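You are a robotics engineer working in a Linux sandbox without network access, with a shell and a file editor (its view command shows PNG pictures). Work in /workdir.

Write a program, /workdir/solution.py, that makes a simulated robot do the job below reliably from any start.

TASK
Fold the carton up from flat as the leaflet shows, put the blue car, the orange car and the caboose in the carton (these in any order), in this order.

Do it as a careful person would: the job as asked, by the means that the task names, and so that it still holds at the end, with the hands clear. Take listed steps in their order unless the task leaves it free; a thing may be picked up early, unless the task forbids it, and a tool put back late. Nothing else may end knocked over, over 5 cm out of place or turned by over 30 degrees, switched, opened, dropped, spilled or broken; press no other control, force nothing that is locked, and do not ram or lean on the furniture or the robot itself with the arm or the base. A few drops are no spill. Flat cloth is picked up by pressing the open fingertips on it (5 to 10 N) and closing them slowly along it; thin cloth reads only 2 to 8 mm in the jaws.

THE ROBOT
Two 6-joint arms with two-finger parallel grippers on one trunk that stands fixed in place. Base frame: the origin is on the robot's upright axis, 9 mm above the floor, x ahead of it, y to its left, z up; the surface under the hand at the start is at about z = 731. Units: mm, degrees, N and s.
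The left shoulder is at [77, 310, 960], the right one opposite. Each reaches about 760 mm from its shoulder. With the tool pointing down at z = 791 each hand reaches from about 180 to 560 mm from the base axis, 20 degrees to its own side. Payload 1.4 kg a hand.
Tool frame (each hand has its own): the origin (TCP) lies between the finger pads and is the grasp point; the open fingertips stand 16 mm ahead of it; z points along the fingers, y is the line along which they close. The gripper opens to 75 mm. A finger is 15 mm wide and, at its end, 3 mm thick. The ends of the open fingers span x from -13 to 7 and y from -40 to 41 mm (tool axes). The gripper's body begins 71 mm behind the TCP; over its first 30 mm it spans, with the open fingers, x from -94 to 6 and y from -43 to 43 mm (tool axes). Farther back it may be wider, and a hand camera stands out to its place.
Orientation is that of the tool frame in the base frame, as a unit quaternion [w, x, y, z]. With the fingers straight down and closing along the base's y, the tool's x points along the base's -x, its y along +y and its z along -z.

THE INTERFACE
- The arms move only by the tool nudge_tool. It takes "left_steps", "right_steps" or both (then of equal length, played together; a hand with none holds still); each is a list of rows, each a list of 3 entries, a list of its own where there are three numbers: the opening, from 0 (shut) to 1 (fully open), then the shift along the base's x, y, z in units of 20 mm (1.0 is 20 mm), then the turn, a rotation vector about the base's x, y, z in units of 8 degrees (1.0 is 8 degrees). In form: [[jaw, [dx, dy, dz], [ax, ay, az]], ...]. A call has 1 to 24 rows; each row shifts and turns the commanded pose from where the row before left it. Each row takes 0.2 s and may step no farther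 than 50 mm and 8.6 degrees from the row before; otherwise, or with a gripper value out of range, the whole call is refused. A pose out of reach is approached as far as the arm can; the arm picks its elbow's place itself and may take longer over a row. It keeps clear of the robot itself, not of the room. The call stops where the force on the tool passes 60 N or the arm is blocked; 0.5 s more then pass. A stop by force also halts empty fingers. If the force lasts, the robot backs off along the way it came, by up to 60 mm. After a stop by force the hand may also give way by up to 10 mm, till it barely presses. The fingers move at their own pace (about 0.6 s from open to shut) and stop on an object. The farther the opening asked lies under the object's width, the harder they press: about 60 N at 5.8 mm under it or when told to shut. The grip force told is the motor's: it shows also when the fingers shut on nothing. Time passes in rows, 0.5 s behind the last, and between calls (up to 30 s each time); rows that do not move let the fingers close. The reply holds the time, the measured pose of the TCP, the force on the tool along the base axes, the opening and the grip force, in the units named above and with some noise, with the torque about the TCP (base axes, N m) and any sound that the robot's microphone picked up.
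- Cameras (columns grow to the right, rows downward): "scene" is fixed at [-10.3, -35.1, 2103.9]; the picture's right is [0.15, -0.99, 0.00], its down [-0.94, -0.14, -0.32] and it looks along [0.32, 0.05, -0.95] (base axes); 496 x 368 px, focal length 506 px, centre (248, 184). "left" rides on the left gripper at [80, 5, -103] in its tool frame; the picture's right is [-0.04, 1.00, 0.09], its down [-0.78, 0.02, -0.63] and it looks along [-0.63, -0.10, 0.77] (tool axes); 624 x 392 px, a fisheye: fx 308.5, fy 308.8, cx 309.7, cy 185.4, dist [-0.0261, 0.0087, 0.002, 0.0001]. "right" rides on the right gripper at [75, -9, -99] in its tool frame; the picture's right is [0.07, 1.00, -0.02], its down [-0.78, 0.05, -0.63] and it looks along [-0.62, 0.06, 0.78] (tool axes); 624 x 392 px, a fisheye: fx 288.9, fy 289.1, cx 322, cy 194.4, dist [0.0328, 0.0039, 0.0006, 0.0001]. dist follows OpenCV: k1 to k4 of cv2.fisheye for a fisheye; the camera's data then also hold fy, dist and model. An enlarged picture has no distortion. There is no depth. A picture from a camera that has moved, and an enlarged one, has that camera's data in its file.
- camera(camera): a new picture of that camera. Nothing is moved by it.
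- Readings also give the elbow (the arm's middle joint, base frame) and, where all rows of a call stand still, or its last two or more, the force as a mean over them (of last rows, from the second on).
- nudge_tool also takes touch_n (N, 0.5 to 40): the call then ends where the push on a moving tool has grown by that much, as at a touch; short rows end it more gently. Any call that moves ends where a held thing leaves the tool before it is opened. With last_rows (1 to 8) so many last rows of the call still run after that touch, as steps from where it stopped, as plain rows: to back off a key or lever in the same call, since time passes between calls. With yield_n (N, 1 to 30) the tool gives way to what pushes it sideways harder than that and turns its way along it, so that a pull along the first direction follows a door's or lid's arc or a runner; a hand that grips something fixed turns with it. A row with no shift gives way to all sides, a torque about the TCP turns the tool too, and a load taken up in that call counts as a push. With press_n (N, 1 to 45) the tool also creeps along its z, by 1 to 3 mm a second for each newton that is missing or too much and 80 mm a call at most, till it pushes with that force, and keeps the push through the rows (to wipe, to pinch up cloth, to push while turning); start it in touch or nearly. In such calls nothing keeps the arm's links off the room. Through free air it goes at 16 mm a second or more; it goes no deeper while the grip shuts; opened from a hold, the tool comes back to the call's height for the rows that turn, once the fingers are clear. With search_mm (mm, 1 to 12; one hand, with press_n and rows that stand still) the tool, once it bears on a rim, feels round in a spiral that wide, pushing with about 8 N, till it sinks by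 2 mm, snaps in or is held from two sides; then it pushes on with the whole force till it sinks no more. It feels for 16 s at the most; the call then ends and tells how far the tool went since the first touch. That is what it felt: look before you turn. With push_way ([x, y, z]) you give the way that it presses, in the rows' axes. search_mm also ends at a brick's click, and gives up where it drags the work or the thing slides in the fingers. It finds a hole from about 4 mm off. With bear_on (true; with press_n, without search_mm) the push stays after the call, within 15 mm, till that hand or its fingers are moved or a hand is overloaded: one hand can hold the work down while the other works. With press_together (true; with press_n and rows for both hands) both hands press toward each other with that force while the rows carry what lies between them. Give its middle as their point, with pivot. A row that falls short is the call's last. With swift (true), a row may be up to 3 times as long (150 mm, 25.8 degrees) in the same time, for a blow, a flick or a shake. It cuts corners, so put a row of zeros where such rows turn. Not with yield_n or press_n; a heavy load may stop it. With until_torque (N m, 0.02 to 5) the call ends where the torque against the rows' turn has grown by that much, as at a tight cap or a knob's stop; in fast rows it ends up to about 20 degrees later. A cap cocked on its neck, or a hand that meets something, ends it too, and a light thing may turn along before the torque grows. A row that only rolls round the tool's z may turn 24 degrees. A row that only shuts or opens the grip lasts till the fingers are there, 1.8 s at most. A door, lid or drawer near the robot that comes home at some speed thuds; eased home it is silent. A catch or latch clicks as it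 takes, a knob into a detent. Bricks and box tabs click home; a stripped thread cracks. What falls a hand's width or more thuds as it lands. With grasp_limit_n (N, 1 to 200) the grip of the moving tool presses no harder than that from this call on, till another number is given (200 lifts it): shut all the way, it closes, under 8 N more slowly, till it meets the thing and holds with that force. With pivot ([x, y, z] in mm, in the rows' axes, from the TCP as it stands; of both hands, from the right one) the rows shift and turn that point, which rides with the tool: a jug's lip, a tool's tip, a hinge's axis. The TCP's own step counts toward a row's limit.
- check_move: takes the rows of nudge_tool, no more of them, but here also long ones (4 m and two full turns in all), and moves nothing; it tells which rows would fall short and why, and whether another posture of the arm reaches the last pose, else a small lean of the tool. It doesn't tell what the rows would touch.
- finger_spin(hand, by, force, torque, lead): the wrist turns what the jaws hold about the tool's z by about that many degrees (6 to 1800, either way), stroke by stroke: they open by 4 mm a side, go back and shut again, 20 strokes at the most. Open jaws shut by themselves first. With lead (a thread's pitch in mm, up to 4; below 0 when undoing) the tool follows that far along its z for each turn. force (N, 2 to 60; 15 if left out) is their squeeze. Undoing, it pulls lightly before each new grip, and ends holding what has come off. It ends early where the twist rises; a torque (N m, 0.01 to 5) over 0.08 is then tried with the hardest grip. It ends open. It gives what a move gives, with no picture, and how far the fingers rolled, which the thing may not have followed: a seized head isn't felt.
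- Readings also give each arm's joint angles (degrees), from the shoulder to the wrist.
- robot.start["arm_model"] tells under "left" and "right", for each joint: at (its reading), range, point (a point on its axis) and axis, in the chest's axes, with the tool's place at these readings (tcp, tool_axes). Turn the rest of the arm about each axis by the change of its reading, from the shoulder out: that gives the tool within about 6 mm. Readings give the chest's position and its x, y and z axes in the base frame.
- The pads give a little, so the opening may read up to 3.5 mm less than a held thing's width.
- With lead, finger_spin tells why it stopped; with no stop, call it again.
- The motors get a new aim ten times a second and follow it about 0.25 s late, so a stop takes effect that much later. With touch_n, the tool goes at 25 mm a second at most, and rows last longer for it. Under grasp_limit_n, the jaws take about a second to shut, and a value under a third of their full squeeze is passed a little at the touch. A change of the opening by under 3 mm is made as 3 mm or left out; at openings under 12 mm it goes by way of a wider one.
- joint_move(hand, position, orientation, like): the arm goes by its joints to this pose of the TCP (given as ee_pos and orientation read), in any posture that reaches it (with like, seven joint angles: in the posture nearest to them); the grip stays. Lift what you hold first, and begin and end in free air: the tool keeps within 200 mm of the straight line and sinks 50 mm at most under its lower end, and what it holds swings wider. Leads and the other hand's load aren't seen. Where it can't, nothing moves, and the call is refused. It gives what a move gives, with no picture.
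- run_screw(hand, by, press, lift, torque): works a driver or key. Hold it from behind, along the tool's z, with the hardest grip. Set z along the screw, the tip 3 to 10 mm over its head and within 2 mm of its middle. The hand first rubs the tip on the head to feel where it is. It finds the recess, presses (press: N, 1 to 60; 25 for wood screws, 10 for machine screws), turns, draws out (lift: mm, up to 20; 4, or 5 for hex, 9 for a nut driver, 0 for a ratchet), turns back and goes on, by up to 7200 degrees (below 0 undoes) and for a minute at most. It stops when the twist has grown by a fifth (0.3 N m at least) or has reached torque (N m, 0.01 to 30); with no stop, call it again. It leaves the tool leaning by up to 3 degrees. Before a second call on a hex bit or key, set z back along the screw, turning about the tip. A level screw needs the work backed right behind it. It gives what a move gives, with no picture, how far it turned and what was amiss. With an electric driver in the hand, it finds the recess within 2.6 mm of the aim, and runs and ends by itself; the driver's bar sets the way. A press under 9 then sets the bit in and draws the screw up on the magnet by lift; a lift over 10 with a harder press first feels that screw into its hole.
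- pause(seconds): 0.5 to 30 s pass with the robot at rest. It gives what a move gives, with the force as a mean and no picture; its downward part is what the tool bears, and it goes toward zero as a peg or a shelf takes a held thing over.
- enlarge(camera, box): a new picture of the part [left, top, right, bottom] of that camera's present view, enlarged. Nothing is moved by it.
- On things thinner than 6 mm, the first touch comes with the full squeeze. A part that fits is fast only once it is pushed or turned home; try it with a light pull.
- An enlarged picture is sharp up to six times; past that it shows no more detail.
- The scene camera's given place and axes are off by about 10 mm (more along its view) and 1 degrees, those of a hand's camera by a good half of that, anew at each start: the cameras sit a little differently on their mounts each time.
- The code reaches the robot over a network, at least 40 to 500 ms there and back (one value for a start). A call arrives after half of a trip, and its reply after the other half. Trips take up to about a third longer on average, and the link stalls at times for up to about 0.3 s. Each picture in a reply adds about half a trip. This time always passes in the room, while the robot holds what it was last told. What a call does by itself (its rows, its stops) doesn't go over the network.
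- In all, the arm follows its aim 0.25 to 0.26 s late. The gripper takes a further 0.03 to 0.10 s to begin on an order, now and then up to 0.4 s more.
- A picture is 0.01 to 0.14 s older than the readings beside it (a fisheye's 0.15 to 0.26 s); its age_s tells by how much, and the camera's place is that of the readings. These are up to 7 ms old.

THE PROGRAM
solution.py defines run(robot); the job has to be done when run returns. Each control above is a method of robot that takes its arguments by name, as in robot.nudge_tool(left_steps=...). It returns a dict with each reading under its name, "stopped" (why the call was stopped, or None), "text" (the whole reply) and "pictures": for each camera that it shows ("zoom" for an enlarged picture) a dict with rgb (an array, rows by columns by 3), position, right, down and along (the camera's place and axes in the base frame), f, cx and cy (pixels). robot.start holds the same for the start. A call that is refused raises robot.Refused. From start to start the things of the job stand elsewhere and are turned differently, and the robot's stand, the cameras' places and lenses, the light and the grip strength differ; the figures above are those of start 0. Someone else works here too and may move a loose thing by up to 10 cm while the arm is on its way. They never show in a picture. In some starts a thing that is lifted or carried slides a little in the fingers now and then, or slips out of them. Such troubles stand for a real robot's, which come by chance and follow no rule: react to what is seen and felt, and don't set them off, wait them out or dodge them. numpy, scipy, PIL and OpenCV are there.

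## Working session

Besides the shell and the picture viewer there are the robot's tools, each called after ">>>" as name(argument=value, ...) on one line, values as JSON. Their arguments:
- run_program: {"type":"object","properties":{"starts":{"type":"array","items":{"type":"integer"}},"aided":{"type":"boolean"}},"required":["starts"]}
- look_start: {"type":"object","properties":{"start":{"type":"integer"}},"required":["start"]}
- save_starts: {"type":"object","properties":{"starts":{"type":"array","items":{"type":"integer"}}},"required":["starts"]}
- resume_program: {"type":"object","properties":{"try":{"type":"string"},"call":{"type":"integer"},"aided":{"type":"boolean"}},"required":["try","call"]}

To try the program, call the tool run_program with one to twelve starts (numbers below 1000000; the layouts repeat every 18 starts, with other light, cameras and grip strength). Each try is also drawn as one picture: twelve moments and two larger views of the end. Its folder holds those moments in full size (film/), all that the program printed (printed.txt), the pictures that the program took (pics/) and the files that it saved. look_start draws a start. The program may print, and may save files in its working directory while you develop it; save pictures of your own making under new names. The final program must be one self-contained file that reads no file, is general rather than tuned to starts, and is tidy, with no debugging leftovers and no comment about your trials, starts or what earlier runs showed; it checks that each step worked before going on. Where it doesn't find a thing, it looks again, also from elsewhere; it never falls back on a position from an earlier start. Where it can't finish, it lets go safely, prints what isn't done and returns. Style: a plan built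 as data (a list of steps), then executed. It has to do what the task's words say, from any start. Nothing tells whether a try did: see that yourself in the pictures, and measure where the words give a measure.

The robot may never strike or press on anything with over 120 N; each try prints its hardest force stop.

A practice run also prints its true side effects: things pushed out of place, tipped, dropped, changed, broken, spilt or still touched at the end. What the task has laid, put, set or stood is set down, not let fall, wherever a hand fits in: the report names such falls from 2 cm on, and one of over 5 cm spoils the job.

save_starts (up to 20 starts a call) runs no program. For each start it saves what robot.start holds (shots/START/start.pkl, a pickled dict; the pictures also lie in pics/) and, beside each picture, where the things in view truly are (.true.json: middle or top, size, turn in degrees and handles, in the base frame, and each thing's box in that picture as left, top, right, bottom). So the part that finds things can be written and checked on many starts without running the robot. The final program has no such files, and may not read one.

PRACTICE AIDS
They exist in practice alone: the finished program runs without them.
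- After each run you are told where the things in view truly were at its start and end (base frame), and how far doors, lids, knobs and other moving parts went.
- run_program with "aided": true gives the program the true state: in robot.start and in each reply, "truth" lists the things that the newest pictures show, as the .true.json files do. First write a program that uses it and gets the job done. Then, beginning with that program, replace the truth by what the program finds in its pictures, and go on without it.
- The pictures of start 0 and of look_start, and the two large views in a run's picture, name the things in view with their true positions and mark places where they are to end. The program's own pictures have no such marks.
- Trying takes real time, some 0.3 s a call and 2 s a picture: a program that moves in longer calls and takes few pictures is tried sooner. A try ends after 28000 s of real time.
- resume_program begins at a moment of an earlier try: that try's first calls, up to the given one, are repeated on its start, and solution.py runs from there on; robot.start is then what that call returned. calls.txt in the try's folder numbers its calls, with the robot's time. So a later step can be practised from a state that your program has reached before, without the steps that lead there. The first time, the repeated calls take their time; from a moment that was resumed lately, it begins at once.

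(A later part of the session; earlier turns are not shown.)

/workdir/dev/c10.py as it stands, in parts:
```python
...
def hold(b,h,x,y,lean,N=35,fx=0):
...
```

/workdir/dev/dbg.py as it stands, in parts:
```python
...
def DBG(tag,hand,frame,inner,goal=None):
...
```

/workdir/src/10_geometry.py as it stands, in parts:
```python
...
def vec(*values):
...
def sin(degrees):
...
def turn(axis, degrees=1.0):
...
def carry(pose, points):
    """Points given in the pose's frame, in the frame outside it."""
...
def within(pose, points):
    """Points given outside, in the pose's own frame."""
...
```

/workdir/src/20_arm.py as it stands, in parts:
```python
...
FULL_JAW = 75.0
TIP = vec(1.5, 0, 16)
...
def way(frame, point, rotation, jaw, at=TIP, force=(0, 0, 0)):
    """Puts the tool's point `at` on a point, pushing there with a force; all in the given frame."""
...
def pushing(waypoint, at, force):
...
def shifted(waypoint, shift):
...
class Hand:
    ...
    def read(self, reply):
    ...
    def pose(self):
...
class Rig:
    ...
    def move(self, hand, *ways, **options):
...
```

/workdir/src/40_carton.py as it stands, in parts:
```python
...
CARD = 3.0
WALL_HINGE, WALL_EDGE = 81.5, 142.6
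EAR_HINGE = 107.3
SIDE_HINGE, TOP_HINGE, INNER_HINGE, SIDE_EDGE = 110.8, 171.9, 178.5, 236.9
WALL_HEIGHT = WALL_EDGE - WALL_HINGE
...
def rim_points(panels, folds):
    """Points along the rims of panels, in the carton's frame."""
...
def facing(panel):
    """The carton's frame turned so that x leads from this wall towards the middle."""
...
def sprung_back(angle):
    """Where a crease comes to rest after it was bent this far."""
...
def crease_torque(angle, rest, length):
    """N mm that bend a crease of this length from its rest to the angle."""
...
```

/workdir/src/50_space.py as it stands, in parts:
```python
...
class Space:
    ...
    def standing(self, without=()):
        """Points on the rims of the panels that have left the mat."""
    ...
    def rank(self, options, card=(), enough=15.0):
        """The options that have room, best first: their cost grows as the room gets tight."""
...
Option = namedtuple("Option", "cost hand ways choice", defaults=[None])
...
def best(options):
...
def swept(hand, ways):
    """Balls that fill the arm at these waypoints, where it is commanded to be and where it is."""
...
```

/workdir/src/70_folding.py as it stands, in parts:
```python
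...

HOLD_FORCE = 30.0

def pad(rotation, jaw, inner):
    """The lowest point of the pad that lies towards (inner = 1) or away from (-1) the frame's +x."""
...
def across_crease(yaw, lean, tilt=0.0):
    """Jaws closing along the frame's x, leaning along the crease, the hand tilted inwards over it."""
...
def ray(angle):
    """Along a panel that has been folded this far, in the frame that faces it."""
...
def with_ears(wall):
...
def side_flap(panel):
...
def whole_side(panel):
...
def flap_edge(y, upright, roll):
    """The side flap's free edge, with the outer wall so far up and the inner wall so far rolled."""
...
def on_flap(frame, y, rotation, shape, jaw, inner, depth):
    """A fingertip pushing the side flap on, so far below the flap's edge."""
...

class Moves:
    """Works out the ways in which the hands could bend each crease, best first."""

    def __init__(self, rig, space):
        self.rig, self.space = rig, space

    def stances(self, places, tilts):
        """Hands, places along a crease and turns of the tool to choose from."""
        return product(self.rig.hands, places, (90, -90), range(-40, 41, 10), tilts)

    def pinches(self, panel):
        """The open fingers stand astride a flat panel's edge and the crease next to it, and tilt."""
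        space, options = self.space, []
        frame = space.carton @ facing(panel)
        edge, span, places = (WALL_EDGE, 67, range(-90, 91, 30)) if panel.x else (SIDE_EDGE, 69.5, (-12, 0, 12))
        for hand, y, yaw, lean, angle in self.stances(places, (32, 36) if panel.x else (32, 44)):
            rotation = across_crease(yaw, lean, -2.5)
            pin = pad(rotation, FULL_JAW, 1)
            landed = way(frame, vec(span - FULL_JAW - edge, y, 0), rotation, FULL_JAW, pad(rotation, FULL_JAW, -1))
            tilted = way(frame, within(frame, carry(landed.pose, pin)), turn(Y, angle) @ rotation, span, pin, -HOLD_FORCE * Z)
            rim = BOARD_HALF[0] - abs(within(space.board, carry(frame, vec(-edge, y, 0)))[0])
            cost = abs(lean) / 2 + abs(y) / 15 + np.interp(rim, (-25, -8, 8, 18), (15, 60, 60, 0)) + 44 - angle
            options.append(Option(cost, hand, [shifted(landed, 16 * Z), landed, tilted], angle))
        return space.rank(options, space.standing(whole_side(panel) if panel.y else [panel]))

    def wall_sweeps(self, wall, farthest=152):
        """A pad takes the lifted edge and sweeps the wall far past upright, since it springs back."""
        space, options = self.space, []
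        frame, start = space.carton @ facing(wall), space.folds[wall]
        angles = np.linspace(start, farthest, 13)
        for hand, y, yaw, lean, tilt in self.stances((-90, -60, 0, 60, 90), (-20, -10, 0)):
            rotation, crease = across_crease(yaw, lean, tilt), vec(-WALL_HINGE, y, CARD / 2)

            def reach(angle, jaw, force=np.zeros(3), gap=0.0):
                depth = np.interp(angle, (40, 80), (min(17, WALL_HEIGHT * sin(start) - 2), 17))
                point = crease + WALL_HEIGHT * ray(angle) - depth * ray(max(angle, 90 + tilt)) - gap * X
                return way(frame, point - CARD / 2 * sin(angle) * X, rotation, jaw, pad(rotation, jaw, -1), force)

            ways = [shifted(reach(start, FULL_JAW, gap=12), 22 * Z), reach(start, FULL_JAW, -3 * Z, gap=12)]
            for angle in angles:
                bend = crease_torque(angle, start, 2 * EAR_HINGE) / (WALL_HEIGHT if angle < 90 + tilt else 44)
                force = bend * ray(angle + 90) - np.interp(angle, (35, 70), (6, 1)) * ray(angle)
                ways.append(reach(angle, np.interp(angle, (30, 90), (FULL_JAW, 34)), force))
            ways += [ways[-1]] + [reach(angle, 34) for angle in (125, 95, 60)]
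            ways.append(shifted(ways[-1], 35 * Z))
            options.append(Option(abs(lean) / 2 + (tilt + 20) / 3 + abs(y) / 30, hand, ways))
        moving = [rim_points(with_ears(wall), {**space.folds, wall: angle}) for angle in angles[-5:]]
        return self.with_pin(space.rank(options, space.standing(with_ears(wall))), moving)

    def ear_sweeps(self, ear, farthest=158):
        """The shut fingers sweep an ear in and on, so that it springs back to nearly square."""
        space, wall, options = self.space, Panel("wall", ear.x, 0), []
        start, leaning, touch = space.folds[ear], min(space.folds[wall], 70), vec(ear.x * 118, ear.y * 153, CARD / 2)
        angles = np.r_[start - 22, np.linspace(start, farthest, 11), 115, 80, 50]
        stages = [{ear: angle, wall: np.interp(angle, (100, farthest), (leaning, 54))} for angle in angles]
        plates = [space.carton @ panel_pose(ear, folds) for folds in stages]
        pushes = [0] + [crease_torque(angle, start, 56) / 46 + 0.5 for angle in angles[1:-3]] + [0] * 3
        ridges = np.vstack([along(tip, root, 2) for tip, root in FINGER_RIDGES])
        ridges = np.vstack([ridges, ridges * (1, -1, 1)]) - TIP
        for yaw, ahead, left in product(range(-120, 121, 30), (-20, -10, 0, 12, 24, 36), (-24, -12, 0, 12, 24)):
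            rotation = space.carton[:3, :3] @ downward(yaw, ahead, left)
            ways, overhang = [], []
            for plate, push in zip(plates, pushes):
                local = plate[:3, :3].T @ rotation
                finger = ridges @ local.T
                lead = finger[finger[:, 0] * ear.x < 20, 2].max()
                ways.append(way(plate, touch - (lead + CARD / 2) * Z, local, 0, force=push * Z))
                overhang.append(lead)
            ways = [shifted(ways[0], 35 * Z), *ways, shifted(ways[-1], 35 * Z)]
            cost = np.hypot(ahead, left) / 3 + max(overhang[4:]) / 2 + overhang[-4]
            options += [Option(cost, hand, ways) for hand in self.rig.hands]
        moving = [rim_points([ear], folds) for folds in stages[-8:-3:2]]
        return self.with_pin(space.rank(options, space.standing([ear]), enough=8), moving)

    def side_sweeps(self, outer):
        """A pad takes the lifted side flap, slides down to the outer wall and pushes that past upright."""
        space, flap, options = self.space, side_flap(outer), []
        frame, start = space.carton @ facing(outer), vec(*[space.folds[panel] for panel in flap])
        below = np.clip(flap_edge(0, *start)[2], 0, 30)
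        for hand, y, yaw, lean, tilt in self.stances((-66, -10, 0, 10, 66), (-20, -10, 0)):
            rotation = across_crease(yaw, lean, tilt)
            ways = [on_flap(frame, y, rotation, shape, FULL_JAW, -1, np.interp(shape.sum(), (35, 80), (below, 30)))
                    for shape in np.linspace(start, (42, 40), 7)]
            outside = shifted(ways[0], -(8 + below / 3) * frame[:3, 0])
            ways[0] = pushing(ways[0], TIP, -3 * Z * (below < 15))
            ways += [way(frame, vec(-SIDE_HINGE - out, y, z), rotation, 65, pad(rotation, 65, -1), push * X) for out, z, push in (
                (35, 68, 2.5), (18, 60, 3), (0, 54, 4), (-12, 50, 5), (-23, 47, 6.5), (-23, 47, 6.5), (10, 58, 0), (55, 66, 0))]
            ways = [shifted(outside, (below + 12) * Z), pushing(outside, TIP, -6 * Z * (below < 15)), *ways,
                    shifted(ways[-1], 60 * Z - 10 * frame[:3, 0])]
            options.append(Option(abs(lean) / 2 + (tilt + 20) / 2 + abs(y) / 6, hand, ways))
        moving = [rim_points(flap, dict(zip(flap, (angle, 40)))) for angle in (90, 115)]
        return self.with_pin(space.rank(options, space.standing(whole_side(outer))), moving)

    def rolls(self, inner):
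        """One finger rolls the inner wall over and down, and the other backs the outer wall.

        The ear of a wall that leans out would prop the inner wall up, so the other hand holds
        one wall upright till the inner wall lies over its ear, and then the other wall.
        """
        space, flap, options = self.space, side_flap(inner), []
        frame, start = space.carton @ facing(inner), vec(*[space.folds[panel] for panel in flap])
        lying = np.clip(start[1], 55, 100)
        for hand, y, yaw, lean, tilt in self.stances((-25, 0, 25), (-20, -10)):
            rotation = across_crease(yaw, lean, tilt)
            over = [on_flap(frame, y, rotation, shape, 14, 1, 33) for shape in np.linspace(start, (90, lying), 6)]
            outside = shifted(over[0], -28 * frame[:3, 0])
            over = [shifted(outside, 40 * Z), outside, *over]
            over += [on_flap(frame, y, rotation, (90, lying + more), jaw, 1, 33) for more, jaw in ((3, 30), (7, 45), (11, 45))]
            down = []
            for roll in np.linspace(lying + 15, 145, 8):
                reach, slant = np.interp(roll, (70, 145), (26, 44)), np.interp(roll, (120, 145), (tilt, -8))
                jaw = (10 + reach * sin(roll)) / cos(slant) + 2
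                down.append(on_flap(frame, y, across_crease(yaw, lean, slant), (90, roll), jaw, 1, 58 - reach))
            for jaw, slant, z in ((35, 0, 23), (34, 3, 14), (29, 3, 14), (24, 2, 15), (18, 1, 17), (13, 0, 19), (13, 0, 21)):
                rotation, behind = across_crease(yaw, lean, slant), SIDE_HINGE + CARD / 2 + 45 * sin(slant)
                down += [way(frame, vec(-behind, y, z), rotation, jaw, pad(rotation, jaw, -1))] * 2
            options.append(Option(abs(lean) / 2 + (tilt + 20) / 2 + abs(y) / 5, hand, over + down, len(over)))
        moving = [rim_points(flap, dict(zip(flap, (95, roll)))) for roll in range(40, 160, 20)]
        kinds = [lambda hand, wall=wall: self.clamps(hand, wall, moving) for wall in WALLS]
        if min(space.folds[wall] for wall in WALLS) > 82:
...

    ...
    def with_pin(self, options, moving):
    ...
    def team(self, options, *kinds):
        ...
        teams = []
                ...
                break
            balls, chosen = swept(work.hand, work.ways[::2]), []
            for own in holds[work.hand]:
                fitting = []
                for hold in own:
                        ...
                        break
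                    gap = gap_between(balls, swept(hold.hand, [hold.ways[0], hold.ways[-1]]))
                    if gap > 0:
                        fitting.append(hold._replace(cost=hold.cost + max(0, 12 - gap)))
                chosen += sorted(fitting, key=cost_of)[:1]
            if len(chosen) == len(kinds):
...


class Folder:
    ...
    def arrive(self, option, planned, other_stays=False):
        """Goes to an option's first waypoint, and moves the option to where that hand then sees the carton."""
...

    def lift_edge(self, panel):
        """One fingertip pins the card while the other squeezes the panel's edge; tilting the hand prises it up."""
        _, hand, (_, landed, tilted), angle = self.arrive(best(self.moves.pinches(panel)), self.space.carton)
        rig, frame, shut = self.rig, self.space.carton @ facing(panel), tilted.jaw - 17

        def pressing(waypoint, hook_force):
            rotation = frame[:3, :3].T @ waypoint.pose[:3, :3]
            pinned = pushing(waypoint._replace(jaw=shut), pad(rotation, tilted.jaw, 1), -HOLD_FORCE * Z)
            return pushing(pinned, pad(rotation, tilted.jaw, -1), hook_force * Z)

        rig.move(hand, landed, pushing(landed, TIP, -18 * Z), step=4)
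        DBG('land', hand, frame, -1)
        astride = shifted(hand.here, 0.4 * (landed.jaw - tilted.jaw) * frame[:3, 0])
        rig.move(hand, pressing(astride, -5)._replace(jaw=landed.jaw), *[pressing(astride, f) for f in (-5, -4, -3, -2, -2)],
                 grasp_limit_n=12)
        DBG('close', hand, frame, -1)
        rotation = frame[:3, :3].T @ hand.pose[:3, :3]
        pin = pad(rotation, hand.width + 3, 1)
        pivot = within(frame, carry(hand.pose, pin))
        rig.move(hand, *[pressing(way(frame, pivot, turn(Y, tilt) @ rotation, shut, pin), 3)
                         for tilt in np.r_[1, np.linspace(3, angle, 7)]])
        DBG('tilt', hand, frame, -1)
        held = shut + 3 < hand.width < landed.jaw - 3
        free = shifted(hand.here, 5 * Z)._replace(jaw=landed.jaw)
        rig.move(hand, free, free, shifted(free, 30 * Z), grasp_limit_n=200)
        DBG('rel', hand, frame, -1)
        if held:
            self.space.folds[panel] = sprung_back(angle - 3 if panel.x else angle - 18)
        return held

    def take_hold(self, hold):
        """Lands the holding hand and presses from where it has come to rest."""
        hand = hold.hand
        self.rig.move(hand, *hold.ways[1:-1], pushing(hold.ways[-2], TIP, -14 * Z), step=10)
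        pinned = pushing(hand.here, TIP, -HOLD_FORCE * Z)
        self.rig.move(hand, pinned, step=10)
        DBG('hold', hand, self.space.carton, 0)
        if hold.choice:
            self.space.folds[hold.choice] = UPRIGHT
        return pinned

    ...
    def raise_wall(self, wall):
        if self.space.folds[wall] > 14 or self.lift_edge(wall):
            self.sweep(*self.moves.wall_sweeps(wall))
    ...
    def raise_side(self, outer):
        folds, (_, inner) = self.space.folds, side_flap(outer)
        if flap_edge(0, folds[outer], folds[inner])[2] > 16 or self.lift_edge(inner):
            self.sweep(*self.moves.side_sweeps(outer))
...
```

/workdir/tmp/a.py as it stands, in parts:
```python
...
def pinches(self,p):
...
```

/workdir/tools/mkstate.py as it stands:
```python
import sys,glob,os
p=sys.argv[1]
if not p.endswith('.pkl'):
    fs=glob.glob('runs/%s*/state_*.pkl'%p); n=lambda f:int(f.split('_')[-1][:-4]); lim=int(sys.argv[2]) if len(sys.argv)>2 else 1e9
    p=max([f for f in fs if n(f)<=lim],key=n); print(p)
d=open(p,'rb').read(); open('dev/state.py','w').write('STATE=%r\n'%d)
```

>>> run_program(starts=[0,10], aided=true)

```text
start 0: the program ran to its end; ended at 543 s after 324 calls; force stops 0; side effects: none; picture: runs/047_start0/film.png
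truly, at the start (base frame, mm): carton middle [407.0, 32.0, 741.0], turned -93.0 degrees; blue car middle [557.0, -308.0, 764.0], turned -135.0 degrees; carton inside top [411.0, 32.0, 743.0], turned -93.0 degrees; orange car middle [407.0, -367.0, 762.0], turned 41.0 degrees; caboose middle [376.0, 389.0, 768.0], turned -83.0 degrees; carton right front ear middle [288.0, -106.0, 741.0], turned to -0.0 degrees (shut 90.0, open 0.0); carton right wall top middle [397.0, -143.0, 741.0], turned to 0.0 degrees (shut 90.0, open 0.0); carton right inner wall middle [395.0, -177.0, 741.0], turned to 0.0 degrees (shut 90.0, open 0.0); carton right outer wall middle [399.0, -109.0, 741.0], turned to 0.0 degrees (shut 90.0, open 0.0); carton front wall middle [295.0, 38.0, 741.0], turned to -0.0 degrees (shut 90.0, open 0.0); carton left inner wall middle [419.0, 240.0, 741.0], turned to 0.0 degrees (shut 90.0, open 0.0); carton right back ear middle [509.0, -119.0, 741.0], turned to -0.0 degrees (shut 90.0, open 0.0); stock box kit board middle [403.0, 30.0, 735.0], turned -82.0 degrees; carton left front ear middle [305.0, 183.0, 741.0], turned to -0.0 degrees (shut 90.0, open 0.0); carton left wall top middle [417.0, 207.0, 741.0], turned to -0.0 degrees (shut 90.0, open 0.0); carton left outer wall middle [415.0, 173.0, 741.0], turned to 0.0 degrees (shut 90.0, open 0.0)
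truly, at the end (base frame, mm): carton middle [410.0, 33.0, 741.0], turned -91.0 degrees; blue car middle [557.0, -308.0, 764.0], turned -135.0 degrees; carton inside top [414.0, 33.0, 743.0], turned -91.0 degrees; orange car middle [407.0, -367.0, 762.0], turned 41.0 degrees; caboose middle [375.0, 389.0, 768.0], turned -83.0 degrees; carton right inner wall middle [405.0, -150.0, 785.0], turned to 15.3 degrees (shut 90.0, open 0.0); carton left back ear middle [476.0, 147.0, 785.0], turned to 77.9 degrees (shut 90.0, open 0.0); carton right front ear middle [341.0, -79.0, 785.0], turned to 79.7 degrees (shut 90.0, open 0.0); carton right back ear middle [470.0, -81.0, 785.0], turned to 81.6 degrees (shut 90.0, open 0.0); carton right wall top middle [406.0, -140.0, 753.0], turned to 50.6 degrees (shut 90.0, open 0.0); carton right outer wall middle [406.0, -108.0, 746.0], turned to 8.1 degrees (shut 90.0, open 0.0); carton left front ear middle [347.0, 148.0, 785.0], turned to 80.4 degrees (shut 90.0, open 0.0); carton back wall middle [506.0, 31.0, 768.0], turned to 61.1 degrees (shut 90.0, open 0.0); carton left outer wall middle [413.0, 175.0, 741.0], turned to 0.0 degrees (shut 90.0, open 0.0); carton left wall top middle [414.0, 208.0, 741.0], turned to -0.0 degrees (shut 90.0, open 0.0); carton left inner wall middle [414.0, 242.0, 741.0], turned to -0.0 degrees (shut 90.0, open 0.0)
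truly, parts that move: carton right front ear turns from 90 (shut) to 0 (open) degrees: -0 at the start, -4.2 to 145.3 on the way, 79.7 at the end; carton right wall top turns from 90 (shut) to 0 (open) degrees: 0 at the start, 0 to 79.4 on the way, 50.6 at the end; carton right inner wall turns from 90 (shut) to 0 (open) degrees: 0 at the start, 0 to 36 on the way, 15.3 at the end; carton right outer wall turns from 90 (shut) to 0 (open) degrees: 0 at the start, -0.3 to 23.9 on the way, 8.1 at the end; carton front wall turns from 90 (shut) to 0 (open) degrees: -0 at the start, -0 to 137 on the way, 58.5 at the end; carton left inner wall turns from 90 (shut) to 0 (open) degrees: 0 at the start, 0 to 0 on the way, -0 at the end; carton right back ear turns from 90 (shut) to 0 (open) degrees: -0 at the start, -15.5 to 148.4 on the way, 81.6 at the end; carton left front ear turns from 90 (shut) to 0 (open) degrees: -0 at the start, -4.2 to 146.3 on the way, 80.4 at the end
5.4] w66 g10 F [ 3 -1 27] rwt=1
190 tilt r [-220.1    2.    38.5] w60 g12 F [ 6 -3 26] bw=60 rbe=120 riw=34 rwt=13
191 rel r [-227.8   -0.6   74.5] w75 g0 F [ 4 -4 -2] bw=59 rbe=102 riw=11 rwt=4 c=(410, 33, 741, -91)
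199 hold l [38.3 55.1 -1.8] w0 g46 F [-3 -1 22] bw=60 lfe=80 rbe=82
205 w5 r [-1.9  5.9 -0.2] w75 g0 F [ 1 -2 -5] riw=20 row=10 rwt=13
206 w10 r [-3.  -0.7  1.9] w65 g1 F [-7 -6  2] riw=36 row=24 rwt=56
207 w15 r [ 1.1 15.9  7.4] w65 g0 F [-4 -3  2] fw=58 row=8 rwt=46
208 w18 r [-1.6 -0.5 -4.6] w65 g0 F [ 0  1 -3] riw=15
214 t396 LOOK [58, 60, 80, 78, 80, 82, 8, 0, 0, 60] 
== Panel(kind='outer', x=0, y=-1)
221 hold l [34.3 51.7 -3.5] w0 g46 F [ 3 -1 26] 
227 w5 r [-0.8  2.2 -0.6] w75 g0 F [ 0 -1 -4] row=13 rwt=48
228 w10 r [-2.5  2.8  4.9] w65 g1 F [-4 -3  3] riw=23 row=18 rwt=76
229 w15 r [ 0.3 13.3  8.6] w65 g0 F [1 0 2] riw=15 row=8
230 w18 r [-0.3 -0.9 -2.5] w65 g0 F [ 1  1 -3] rwt=47
236 t426 LOOK [58, 60, 80, 78, 80, 82, 8, 0, 0, 62] 
== Panel(kind='outer', x=0, y=-1)
243 hold l [36.1 54.2 -3.5] w0 g46 F [ 3 -2 26] 
249 w5 r [-0.3  3.3 -0.7] w75 g0 F [ 0 -1 -4] riw=16 row=13 rwt=51
250 w10 r [-2.7  3.8  5.3] w65 g0 F [-6 -4  2] riw=23 row=18 rwt=77
251 w15 r [ 0.5 14.5  8.9] w65 g0 F [-1 -1  2] bw=61 riw=15 row=8
252 w18 r [ 0.4 -0.2 -2.2] w65 g0 F [ 0  1 -3] rwt=48
258 t455 LOOK [58, 61, 80, 78, 80, 82, 8, 0, 0, 63] 
== Panel(kind='outer', x=0, y=-1)
265 hold l [37.9 53.8 -2.8] w0 g46 F [-1 -1 26] 
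271 w5 r [-0.5  2.7 -2.2] w75 g0 F [ 1 -1 -4] riw=16 row=13 rwt=50
272 w10 r [-1.6  3.4  3.2] w65 g1 F [-7 -4  1] riw=23 row=16 rwt=79
273 w15 r [ 0.8 13.8  7.3] w65 g0 F [-8 -4  0] riw=15 row=8
274 w18 r [ 0.4 -0.6 -3.7] w65 g0 F [ 0  1 -4] rwt=49
280 t484 LOOK [58, 61, 80, 78, 80, 82, 8, 0, 0, 64] 
== Panel(kind='outer', x=0, y=-1)
287 hold l [35.6 54.4 -3.5] w0 g46 F [ 0  0 27] 
293 w5 r [-1.5  3.9  0. ] w75 g0 F [ 1 -1 -5] riw=16 row=13 rwt=53
294 w10 r [-3.1  5.2  4.9] w65 g0 F [-6 -4  1] riw=23 row=17 rwt=79
295 w15 r [-1.6 14.5  9.1] w65 g0 F [-7 -4  0] riw=15 row=8
296 w18 r [-0.4  1.2 -2.1] w65 g0 F [ 0  1 -4] rwt=50
302 t513 LOOK [58, 61, 80, 78, 80, 82, 8, 0, 0, 65] 
== Panel(kind='outer', x=0, y=-1)
309 hold l [40.2 52.8 -2. ] w0 g46 F [-3  1 23] 
315 w5 r [-0.1  1.3 -2.4] w75 g0 F [ 0 -1 -4] row=12
316 w10 r [-1.6  1.9  3.2] w65 g0 F [-7 -4  1] riw=22 row=16 rwt=78
317 w15 r [ 0.4 12.3  6.2] w65 g0 F [-7 -4  1] riw=15 row=8
318 w18 r [-0.  -1.6 -4.4] w65 g0 F [ 0  1 -4] rwt=51
324 t543 LOOK [58, 61, 80, 78, 80, 82, 8, 0, 0, 66]

start 10: the program ran to its end; ended at 419 s after 220 calls; force stops 0; side effects: none; picture: runs/047_start10/film.png
truly, at the start (base frame, mm): carton middle [409.0, 99.0, 746.0], turned -94.0 degrees; blue car middle [412.0, -186.0, 769.0], turned 160.0 degrees; carton inside top [413.0, 99.0, 748.0], turned -94.0 degrees; orange car middle [411.0, -261.0, 770.0], turned -20.0 degrees; caboose middle [518.0, 419.0, 772.0], turned 112.0 degrees; carton front wall middle [297.0, 108.0, 746.0], turned to 0.0 degrees (shut 90.0, open 0.0); carton right front ear middle [288.0, -36.0, 746.0], turned to 0.0 degrees (shut 90.0, open 0.0); carton left front ear middle [309.0, 252.0, 746.0], turned to 0.0 degrees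 (shut 90.0, open 0.0); stock box kit board middle [405.0, 97.0, 740.0], turned -91.0 degrees; carton left outer wall middle [419.0, 241.0, 746.0], turned to 0.0 degrees (shut 90.0, open 0.0); carton right wall top middle [396.0, -75.0, 746.0], turned to 0.0 degrees (shut 90.0, open 0.0); carton right outer wall middle [398.0, -42.0, 746.0], turned to 0.0 degrees (shut 90.0, open 0.0); carton right inner wall middle [393.0, -109.0, 746.0], turned to 0.0 degrees (shut 90.0, open 0.0); carton left wall top middle [422.0, 274.0, 746.0], turned to 0.0 degrees (shut 90.0, open 0.0); carton left inner wall middle [424.0, 308.0, 746.0], turned to 0.0 degrees (shut 90.0, open 0.0); carton back wall middle [521.0, 91.0, 746.0], turned to 0.0 degrees (shut 90.0, open 0.0)
truly, at the end (base frame, mm): carton middle [467.0, 98.0, 746.0], turned -118.0 degrees; blue car middle [412.0, -186.0, 769.0], turned 160.0 degrees; carton inside top [471.0, 96.0, 748.0], turned -118.0 degrees; orange car middle [410.0, -261.0, 770.0], turned -20.0 degrees; caboose middle [518.0, 419.0, 772.0], turned 112.0 degrees; carton right back ear middle [470.0, -33.0, 790.0], turned to 80.3 degrees (shut 90.0, open 0.0); carton left front ear middle [458.0, 230.0, 792.0], turned to 83.3 degrees (shut 90.0, open 0.0); carton front wall middle [379.0, 145.0, 770.0], turned to 50.8 degrees (shut 90.0, open 0.0); carton right outer wall middle [400.0, -27.0, 746.0], turned to 0.0 degrees (shut 90.0, open 0.0); carton back wall middle [552.0, 52.0, 773.0], turned to 60.8 degrees (shut 90.0, open 0.0); carton right wall top middle [384.0, -57.0, 746.0], turned to -0.0 degrees (shut 90.0, open 0.0); stock box kit board middle [405.0, 97.0, 740.0], turned -91.0 degrees; carton right inner wall middle [368.0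, -86.0, 746.0], turned to -0.0 degrees (shut 90.0, open 0.0); carton right front ear middle [349.0, 30.0, 792.0], turned to 76.9 degrees (shut 90.0, open 0.0); carton left outer wall middle [535.0, 222.0, 746.0], turned to 0.0 degrees (shut 90.0, open 0.0); blue car second wheelset middle [447.0, -199.0, 750.0], turned to -2.2 degrees (shut 0.0, open 360.0)
truly, parts that move: carton front wall turns from 90 (shut) to 0 (open) degrees: 0 at the start, 0 to 142.4 on the way, 50.8 at the end; carton right front ear turns from 90 (shut) to 0 (open) degrees: 0 at the start, -15.5 to 144.9 on the way, 76.9 at the end; carton left front ear turns from 90 (shut) to 0 (open) degrees: 0 at the start, -15.5 to 151.1 on the way, 83.3 at the end; carton left outer wall turns from 90 (shut) to 0 (open) degrees: 0 at the start, 0 to 0 on the way, 0 at the end; carton right wall top turns from 90 (shut) to 0 (open) degrees: 0 at the start, 0 to 0 on the way, -0 at the end; carton right outer wall turns from 90 (shut) to 0 (open) degrees: 0 at the start, 0 to 0 on the way, 0 at the end; carton right inner wall turns from 90 (shut) to 0 (open) degrees: 0 at the start, 0 to 0 on the way, -0 at the end; carton left wall top turns from 90 (shut) to 0 (open) degrees: 0 at the start, 0 to 0 on the way, -0 at the end
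6, -108)
62 w20 l [1.9 0.4 0.7] w34 g0 F [ 1  1 -4] fw=27
68 t130 LOOK [27, 0, 0, 0, 0, 0, 0, 0, 0, 0] 
== Panel(kind='wall', x=-1, y=0)
75 hold r [ 16.3 -77.5  -3.1] w0 g40 F [-2 -2 26] 
82 w16 l [-14.9   3.   -7.2] w35 g2 F [-11   1   2] fw=70 c=(449, 91, 746, -115)
83 w20 l [ 1.8  2.6 -1.4] w35 g0 F [ 0 -2 -4] fw=36
89 t172 LOOK [36, 0, 0, 0, 0, 0, 0, 0, 0, 0] 
== Panel(kind='wall', x=-1, y=0)
95 hold r [ 15.4 -77.9  -4. ] w0 g40 F [-1 -2 26] 
99 w16 l [3.1 2.6 3.3] w34 g0 F [-6  2 13] fw=142 lfe=-16 rfe=-16 c=(453, 91, 746, -117)
100 w20 l [ 4.1  1.5 -0.6] w34 g0 F [ 0 -1 -5] fw=73 lfe=-3 rfe=-3
106 t203 LOOK [73, 0, -3, 0, -3, 0, 0, 0, 0, 0] 
== Panel(kind='wall', x=1, y=0)
112 land r [-146.1   96.9   -5.3] w75 g0 F [ 2  1 10] 
113 close r [-142.4   99.5   -9.8] w68 g8 F [-1 -1 25] c=(454, 90, 746, -116)
114 tilt r [-125.1   99.1   27.6] w65 g9 F [-1  1 26] bw=40
115 rel r [-132.4   96.8   67.7] w75 g0 F [-1  0 -3] bw=15 c=(452, 90, 746, -116)
123 hold l [-21.7   3.1  -3.5] w0 g38 F [-2 -1 29] lbe=1
130 w16 r [ 2.  -4.6 -0.9] w34 g0 F [ 7 -1 12] bw=142 lbe=-16 rbe=-16 c=(452, 91, 746, -117)
131 w20 r [ 1.9 -2.  -7.4] w34 g0 F [ 0  2 -2] bw=75 rbe=-3
137 t262 LOOK [73, 75, -3, -3, -3, -3, 0, 0, 0, 0] lbe=-3
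== Panel(kind='ear', x=-1, y=1)
143 hold r [-14.  -56.3  -5.6] w0 g39 F [ 1  2 29] 
150 w12 l [-7.2 -2.9  0.3] w0 g37 F [ 6  5 -2] fw=60 lfe=151
151 w17 l [ 2.8 -2.9 -1.2] w0 g37 F [ 1  0 -4] fw=59 lfe=84
157 t299 LOOK [59, 75, 84, -3, -3, -3, 0, 0, 0, 0] 
== Panel(kind='ear', x=1, y=1)
noroom
== Panel(kind='ear', x=-1, y=-1)
165 hold l [14.3 -0.5 -1. ] w0 g38 F [ 3  0 23] 
171 w12 r [-15.7 -21.3  -4.3] w0 g39 F [ -5 -16   7] fw=65 lfe=83 rfe=76 c=(466, 97, 746, -118)
172 w17 r [ 0.7  3.1 -2.3] w0 g40 F [ 0  1 -3] rfe=38 c=(467, 98, 746, -118)
178 t343 LOOK [65, 75, 83, -3, 38, -3, 0, 0, 0, 0] 
== Panel(kind='ear', x=1, y=1)
noroom
== Panel(kind='ear', x=-1, y=-1)
185 hold l [-13.5  -1.6  -1.3] w0 g37 F [-3  0 26] 
192 w12 r [-4.   0.3  0.5] w0 g39 F [-1 -7  2] fw=53 rfe=145
193 w17 r [ 1.7  0.4 -3.6] w0 g39 F [ 0 -1 -3] fw=51 rfe=77
199 t380 LOOK [51, 75, 83, -3, 77, -3, 0, 0, 0, 0] c=(467, 97, 746, -118)
== Panel(kind='ear', x=1, y=1)
noroom
== Panel(kind='ear', x=1, y=-1)
206 hold l [-16.1  27.2  -2.1] w0 g38 F [ 0 -1 26] 
213 w12 r [4.8 2.6 5.6] w0 g39 F [ -4 -10   1] bw=61 rbe=148
214 w17 r [ 3.4 -0.7 -1.4] w0 g39 F [ 0  1 -3] rbe=80
220 t418 LOOK [51, 61, 83, -3, 77, 80, 0, 0, 0, 0] c=(467, 98, 746, -118)
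== Panel(kind='ear', x=1, y=1)
noroom
```

```bash
cd /workdir; head -60 runs/047_start0/printed.txt; echo; head -22 runs/047_start10/printed.txt
```

```text
carton [-9.6  2.4 -1.3  0.   0.  -0.1] board [-1.9 -5.2  0.   0.   0.   1. ]
== Panel(kind='wall', x=-1, y=0)
44 land l [-153.7    1.6   -0.1] w75 g0 F [-2  3 15] c=(407, 32, 741, -93)
45 close l [-145.7    3.9   -1.9] w63 g8 F [ 2 -2 25] 
46 tilt l [-130.2    3.9   34.7] w61 g8 F [ 0 -2 28] fw=37
47 rel l [-135.3    2.9   72.1] w75 g0 F [ 1 -1 -3] fw=13
54 hold l [38.  78.8 -2.3] w0 g46 F [-1  0 25] 
59 w16 r [-5.7 -4.9  1.2] w34 g0 F [-6 -2 11] fw=137 lfe=-4 rfe=-4 c=(410, 30, 741, -92)
60 w20 r [-0.5  0.3 -4.1] w34 g0 F [ 1  1 -3] fw=72 lfe=-1 rfe=-1
66 t133 LOOK [72, 0, -1, 0, -1, 0, 0, 0, 0, 0] 
== Panel(kind='wall', x=1, y=0)
73 land r [-145.2   96.1   -7.5] w75 g0 F [-2  0 16] 
74 close r [-137.7   99.1  -13.2] w65 g14 F [-3 -2 29] 
75 tilt r [-124.6   98.    23.7] w57 g14 F [-4 -1 23] bw=36 fw=71 c=(409, 30, 741, -92)
76 rel r [-137.2   97.1   65.8] w75 g0 F [ 0  0 -4] bw=12 c=(408, 30, 741, -93)
85 hold l [-23.    4.7  -2.1] w0 g46 F [ 3  0 27] 
91 w16 r [ 4.  -3.6  0.4] w34 g0 F [ 5 -8 15] bw=143 lbe=-16 rbe=-16
92 w20 r [-0.5  0.8 -7. ] w34 g0 F [ 1  1 -4] bw=75 rbe=-2
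98 t198 LOOK [71, 75, -1, -4, -1, -2, 0, 0, 0, 0] lbe=-4
== Panel(kind='ear', x=-1, y=1)
105 hold r [10.3 -7.6 -6.4] w0 g43 F [ 0  0 30] 
112 w12 l [-5.7 -1.8  0.9] w0 g46 F [ 6  0 -2] fw=58 lfe=146
113 w17 l [ 2.1 -2.1 -0.7] w0 g46 F [ 0  0 -4] fw=56 lfe=81
119 t237 LOOK [56, 75, 81, -4, -1, -2, 0, 0, 0, 0] 
== Panel(kind='ear', x=1, y=1)
126 hold r [ 15.7 -53.8  -3.9] w0 g43 F [-1 -1 26] 
133 w12 l [ 3.3 -0.9  3.9] w0 g46 F [-6  2  2] bw=63 lbe=143
134 w17 l [ 2.2  1.3 -3.5] w0 g46 F [ 1  0 -4] bw=60 lbe=78
140 t268 LOOK [56, 60, 81, 78, -1, -2, 0, 0, 0, 0] 
== Panel(kind='ear', x=-1, y=-1)
148 hold l [15.   3.5 -0.8] w0 g46 F [ 2 -2 22] 
155 w12 r [-7.  -1.1  3. ] w0 g43 F [ 0 -2  3] rfe=145
156 w17 r [-0.6 -0.6  0.1] w0 g43 F [ 0  1 -3] rfe=80
162 t305 LOOK [56, 60, 81, 78, 80, -2, 0, 0, 0, 0] 
== Panel(kind='ear', x=1, y=-1)
169 hold l [-21.4  29.5  -2.3] w0 g46 F [ 0  1 28] 
174 w12 r [ 2.5  0.7 -2.8] w0 g43 F [-10  -5   1] bw=61 rbe=148
175 w17 r [ 0.9 -0.4 -8.1] w0 g43 F [ 1  1 -3] bw=59 rbe=82
181 t335 LOOK [56, 59, 81, 78, 80, 82, 0, 0, 0, 0] 
== Panel(kind='outer', x=0, y=-1)
188 land r [-245.6   -0.2   -3. ] w75 g0 F [-1  4 13] 
189 close r [-240.7    2.2   -5.4] w66 g10 F [ 3 -1 27] rwt=1
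190 tilt r [-220.1    2.    38.5] w60 g12 F [ 6 -3 26] bw=60 rbe=120 riw=34 rwt=13
191 rel r [-227.8   -0.6   74.5] w75 g0 F [ 4 -4 -2] bw=59 rbe=102 riw=11 rwt=4 c=(410, 33, 741, -91)
199 hold l [38.3 55.1 -1.8] w0 g46 F [-3 -1 22] bw=60 lfe=80 rbe=82
205 w5 r [-1.9  5.9 -0.2] w75 g0 F [ 1 -2 -5] riw=20 row=10 rwt=13
206 w10 r [-3.  -0.7  1.9] w65 g1 F [-7 -6  2] riw=36 row=24 rwt=56
207 w15 r [ 1.1 15.9  7.4] w65 g0 F [-4 -3  2] fw=58 row=8 rwt=46
208 w18 r [-1.6 -0.5 -4.6] w65 g0 F [ 0  1 -3] riw=15
214 t396 LOOK [58, 60, 80, 78, 80, 82, 8, 0, 0, 60] 
== Panel(kind='outer', x=0, y=-1)
221 hold l [34.3 51.7 -3.5] w0 g46 F [ 3 -1 26] 
227 w5 r [-0.8  2.2 -0.6] w75 g0 F [ 0 -1 -4] row=13 rwt=48
228 w10 r [-2.5  2.8  4.9] w65 g1 F [-4 -3  3] riw=23 row=18 rwt=76
229 w15 r [ 0.3 13.3  8.6] w65 g0 F [1 0 2] riw=15 row=8
230 w18 r [-0.3 -0.9 -2.5] w65 g0 F [ 1  1 -3] rwt=47
236 t426 LOOK [58, 60, 80, 78, 80, 82, 8, 0, 0, 62] 
== Panel(kind='outer', x=0, y=-1)
243 hold l [36.1 54.2 -3.5] w0 g46 F [ 3 -2 26] 
249 w5 r [-0.3  3.3 -0.7] w75 g0 F [ 0 -1 -4] riw=16 row=13 rwt=51

carton [ 1.6  5.8 -2.2  0.   0.   0. ] board [ 3.6 -8.   0.   0.   0.  -0. ]
== Panel(kind='wall', x=-1, y=0)
43 land l [-151.1   93.3   -1.2] w75 g0 F [-5  1 17] c=(409, 99, 746, -94)
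44 close l [-143.1   94.6   -2.5] w59 g10 F [ 3 -1 21] c=(408, 100, 746, -94)
45 tilt l [-127.6   94.6   31.9] w58 g10 F [ 2 -1 28] fw=36
46 rel l [-130.5   94.9   66.9] w75 g0 F [ 0 -1 -3] fw=11 c=(410, 100, 746, -95)
53 hold r [ 13.4 -80.   -4.3] w0 g39 F [-2 -3 27] 
61 w16 l [-33.1  18.6  -5.3] w35 g3 F [-13   5   7] fw=31 c=(435, 93, 746, -108)
62 w20 l [1.9 0.4 0.7] w34 g0 F [ 1  1 -4] fw=27
68 t130 LOOK [27, 0, 0, 0, 0, 0, 0, 0, 0, 0] 
== Panel(kind='wall', x=-1, y=0)
75 hold r [ 16.3 -77.5  -3.1] w0 g40 F [-2 -2 26] 
82 w16 l [-14.9   3.   -7.2] w35 g2 F [-11   1   2] fw=70 c=(449, 91, 746, -115)
83 w20 l [ 1.8  2.6 -1.4] w35 g0 F [ 0 -2 -4] fw=36
89 t172 LOOK [36, 0, 0, 0, 0, 0, 0, 0, 0, 0] 
== Panel(kind='wall', x=-1, y=0)
95 hold r [ 15.4 -77.9  -4. ] w0 g40 F [-1 -2 26] 
99 w16 l [3.1 2.6 3.3] w34 g0 F [-6  2 13] fw=142 lfe=-16 rfe=-16 c=(453, 91, 746, -117)
100 w20 l [ 4.1  1.5 -0.6] w34 g0 F [ 0 -1 -5] fw=73 lfe=-3 rfe=-3
106 t203 LOOK [73, 0, -3, 0, -3, 0, 0, 0, 0, 0] 
== Panel(kind='wall', x=1, y=0)
112 land r [-146.1   96.9   -5.3] w75 g0 F [ 2  1 10] 
```

View /workdir/runs/047_start0/film.png

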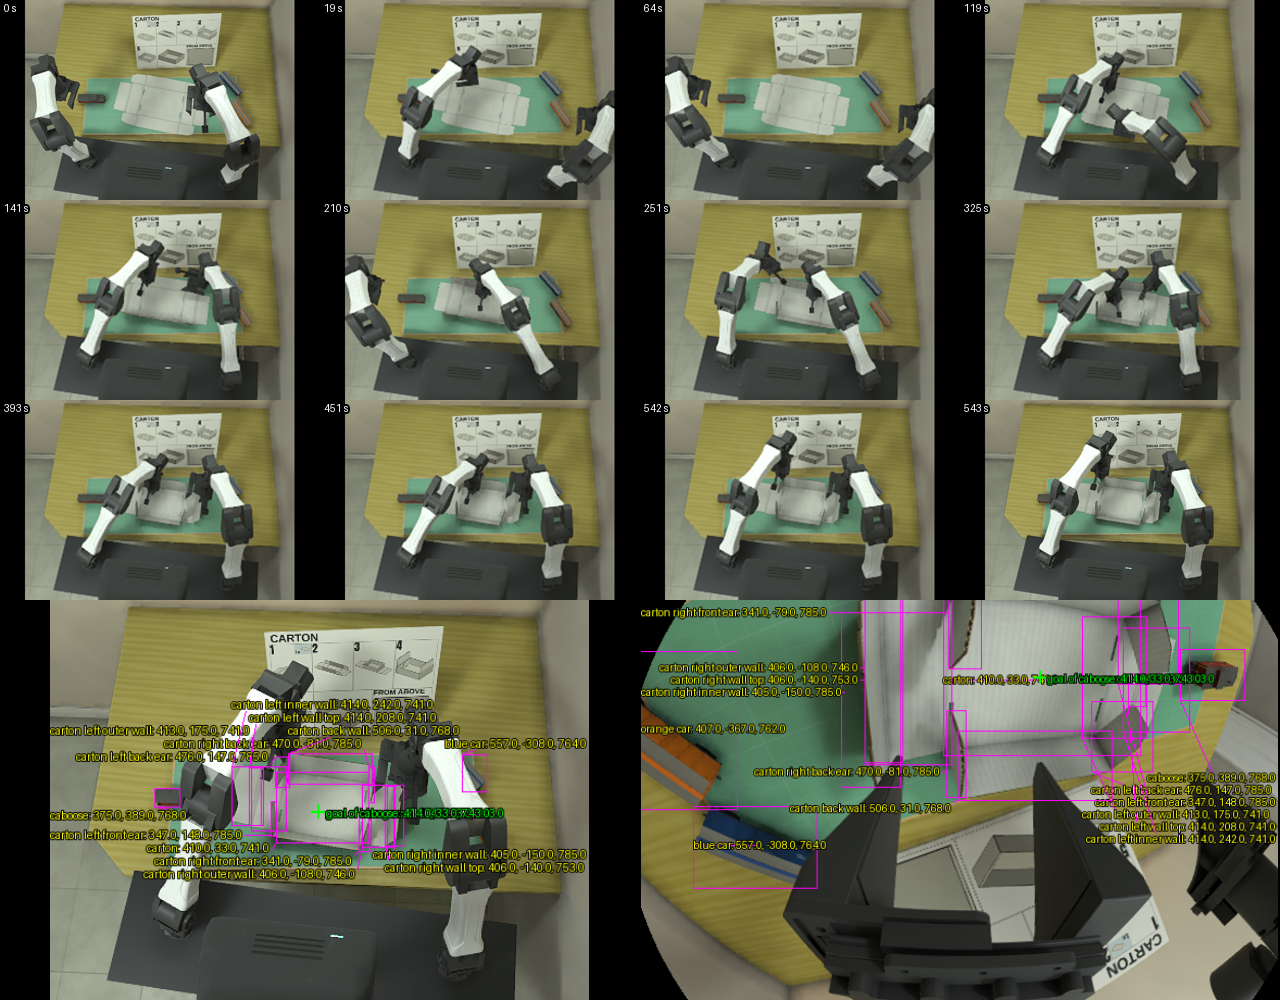

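```bash
cd /workdir
python3 - <<'EOF'
p='src/70_folding.py'; s=open(p).read()
a=s.index('    def wall_sweeps'); b=s.index('    def ear_sweeps')
s=s[:a]+'''    def wall_sweeps(self, wall):
        """A pad takes the lifted edge and sweeps the wall far past upright, since it springs back."""
        space, options = self.space, []
        frame, start = space.carton @ facing(wall), space.folds[wall]
        for hand, y, yaw, lean, tilt in self.stances((-90, -60, -30, 0, 30, 60, 90), (-20, -10, 0)):
            ways = arc(frame, vec(-WALL_HINGE, y, CARD / 2), 2 * EAR_HINGE, across_crease(yaw, lean, tilt), start, 152)
            options.append(Option(abs(lean) / 2 + (tilt + 20) / 2 + abs(y) / 20, hand, run_up(frame, ways[0], 12) + ways))
        moving = [rim_points(with_ears(wall), {**space.folds, wall: angle}) for angle in range(105, 151, 15)]
        return self.with_pin(space.rank(options, space.standing(with_ears(wall))), moving)

'''+s[b:]
a=s.index('    def side_sweeps'); b=s.index('    def rolls')
s=s[:a]+'''    def side_sweeps(self, outer):
        """A pad stands the flap's lifted end up, slides down it to the outer wall and sweeps that past upright."""
        space, flap, options = self.space, side_flap(outer), []
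        frame, start = space.carton @ facing(outer), vec(*[space.folds[panel] for panel in flap])
        below = np.clip(flap_edge(0, *start)[2], 0, 30)
        for hand, y, yaw, lean, tilt in self.stances((-66, -10, 0, 10, 66), (-30, -20, -10)):
            rotation = across_crease(yaw, lean, tilt)
            ways = [on_flap(frame, y, rotation, shape, FULL_JAW, -1, below)
                    for shape in np.linspace(start, np.maximum(start, (12, 40)), 5) if shape.sum() < 55]
            ways += arc(frame, vec(-SIDE_HINGE, y, CARD / 2), 2 * WALL_HINGE, rotation, start[0], 116, hook=5)
            options.append(Option(abs(lean) / 2 + abs(tilt + 25) / 2 + abs(y) / 6, hand, run_up(frame, ways[0], 16) + ways))
        moving = [rim_points(flap, dict(zip(flap, (angle, 40)))) for angle in (90, 115)]
        return self.with_pin(space.rank(options, space.standing(whole_side(outer))), moving)

'''+s[b:]
s=s.replace('''class Moves:
''','''def arc(frame, crease, length, rotation, start, farthest, hook=0.0):
    """The outer pad carries a wall round its crease and lets it spring back; at first it lifts by friction."""
    steepest = np.degrees(np.arctan2(-rotation[2, 2], rotation[0, 2]))

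    def reach(angle, jaw, force=np.zeros(3)):
        depth = np.interp(angle, (35, 75), (min(17, WALL_HEIGHT * sin(start) + 1), 17))
        point = crease + WALL_HEIGHT * ray(angle) - depth * ray(max(angle, steepest))
        point -= (CARD / 2 * sin(angle) + np.interp(angle, (20, 50), (hook, 0))) * X
        return way(frame, point, rotation, jaw, pad(rotation, jaw, -1), force)

    ways = []
    for angle in np.r_[start, np.linspace(start, farthest, 13), farthest]:
        bend = crease_torque(angle, start, length) / (WALL_HEIGHT if angle < steepest else 44)
        force = bend * ray(angle + 90) - np.interp(angle, (20, 60), (5, 1)) * ray(angle)
        ways.append(reach(angle, np.interp(angle, (30, 90), (FULL_JAW, 65 if hook else 34)), force))
    ways += [reach(angle, ways[-1].jaw) for angle in np.linspace(farthest, 45 if hook else 60, 4)[1:]]
    return ways + [shifted(ways[-1], (35 + 10 * hook) * Z)]


def run_up(frame, first, gap):
    """Comes down outside an edge, so as to meet it from the side."""
    outside = shifted(first, -gap * frame[:3, 0])
    return [shifted(outside, 30 * Z - 8 * frame[:3, 0]), pushing(outside, TIP, -3 * Z)]


class Moves:
''')
s=s.replace('''                    if gap > 0:
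                        fitting.append(hold._replace(cost=hold.cost + max(0, 12 - gap)))''','''                    if gap > 0:
                        spin = np.abs(np.cross(places - hold.ways[-1].pose[:3, 3], forces)[:, 2]).max()
                        fitting.append(hold._replace(cost=hold.cost + max(0, 12 - gap) + spin / 50))''')
s=s.replace('''            balls, chosen = swept(work.hand, work.ways[::2]), []
''','''            balls, chosen = swept(work.hand, work.ways[::2]), []
            places, forces = np.array([(w.pose[:3, 3], w.wrench[:3]) for w in work.ways]).swapaxes(0, 1)
''')
s=s.replace('HOLD_FORCE = 30.0','PIN_FORCE, HOLD_FORCE = 30.0, 40.0')
s=s.replace('span, pin, -HOLD_FORCE * Z','span, pin, -PIN_FORCE * Z')
a=s.index('    def lift_edge'); b=s.index('    def take_hold')
s=s[:a]+'''    def lift_edge(self, panel):
        """Prises a flat panel's edge up, far enough for a pad to take it; tells whether that worked."""
        pinch = self.arrive(best(self.moves.pinches(panel)), self.space.carton)
        folds, frame = self.space.folds, self.space.carton @ facing(panel)
        for _ in range(2):
            if not self.prise(pinch, frame):
                return False
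            folds[panel] = sprung_back(folds[panel] + pinch.choice - (4 if panel.x else 14))
            self.rig.move(pinch.hand, shifted(pinch.ways[0], 20 * Z))
            pinch = self.arrive(pinch, self.space.carton)
        return True

    def prise(self, pinch, frame):
        """One fingertip pins the card while the other squeezes the panel's edge, and the hand tilts."""
        rig, (_, hand, (_, landed, tilted), angle) = self.rig, pinch
        shut = tilted.jaw - 17

        def pressing(waypoint, hook_force):
            rotation = frame[:3, :3].T @ waypoint.pose[:3, :3]
            pinned = pushing(waypoint._replace(jaw=shut), pad(rotation, tilted.jaw, 1), -PIN_FORCE * Z)
            return pushing(pinned, pad(rotation, tilted.jaw, -1), hook_force * Z)

        rig.move(hand, landed, pushing(landed, TIP, -18 * Z), step=4)
        astride = shifted(hand.here, 0.4 * (landed.jaw - tilted.jaw) * frame[:3, 0])
        rig.move(hand, pressing(astride, -5)._replace(jaw=landed.jaw), *[pressing(astride, f) for f in (-5, -4, -3, -2, -2)],
                 grasp_limit_n=12)
        DBG('close', hand, frame, -1)
        rotation = frame[:3, :3].T @ hand.pose[:3, :3]
        pin = pad(rotation, hand.width + 3, 1)
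        pivot = within(frame, carry(hand.pose, pin))
        rig.move(hand, *[pressing(way(frame, pivot, turn(Y, tilt) @ rotation, shut, pin), 3)
                         for tilt in np.r_[1, np.linspace(3, angle, 7)]])
        DBG('tilt', hand, frame, -1)
        held = shut + 3 < hand.width < landed.jaw - 3
        free = shifted(hand.here, 5 * Z)._replace(jaw=landed.jaw)
        rig.move(hand, free, free, shifted(free, 30 * Z), grasp_limit_n=200)
        DBG('rel', hand, frame, -1)
        return held

'''+s[b:]
s=s.replace('''        pinch = self.arrive(best(self.moves.pinches(panel)), self.space.carton)
        folds, frame = self.space.folds, self.space.carton @ facing(panel)
        for _ in range(2):
            if not self.prise(pinch, frame):
                return False
            folds[panel] = sprung_back(folds[panel] + pinch.choice - (4 if panel.x else 14))
            self.rig.move(pinch.hand, shifted(pinch.ways[0], 20 * Z))
            pinch = self.arrive(pinch, self.space.carton)
        return True
''','''        space, planned, pinch = self.space, self.space.carton, best(self.moves.pinches(panel))
        for _ in range(2):
            if not self.prise(self.arrive(pinch, planned), space.carton @ facing(panel)):
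                return False
            space.folds[panel] = sprung_back(space.folds[panel] + pinch.choice - (4 if panel.x else 14))
        return True
''')
s=s.replace("if self.space.folds[wall] > 14 or","if self.space.folds[wall] > 19 or").replace("[2] > 16 or self.lift_edge","[2] > 19 or self.lift_edge")
open(p,'w').write(s)
EOF
OMP_NUM_THREADS=1 python3 tmp/a.py 0 10; python3 tools/mkstate.py runs/047_start0/state_181.pkl; ./build.sh dev/dbg.py dev/state.py dev/t1.py; ls runs/047_start10/state*
```

```text
0 [407.  32.] -3 Pl8 l13+19 Pr22 r24+13 l14+6 l16+12 r13+6 r19+6 Pr1 r2+5 Pl0 l4+4 l0+24+32 r0+12 83s
10 [409.  99.] -4 Pl10 l4+22 Pl52 l19+19 l11+12 l14+12 r13+6 r19+6 Pr39 r59+13 Pl0 l2+6 l0+24+32 r0+12 77s
runs/047_start10/state_106.pkl
runs/047_start10/state_137.pkl
runs/047_start10/state_157.pkl
runs/047_start10/state_178.pkl
runs/047_start10/state_199.pkl
runs/047_start10/state_220.pkl
runs/047_start10/state_37.pkl
runs/047_start10/state_68.pkl
runs/047_start10/state_89.pkl
```

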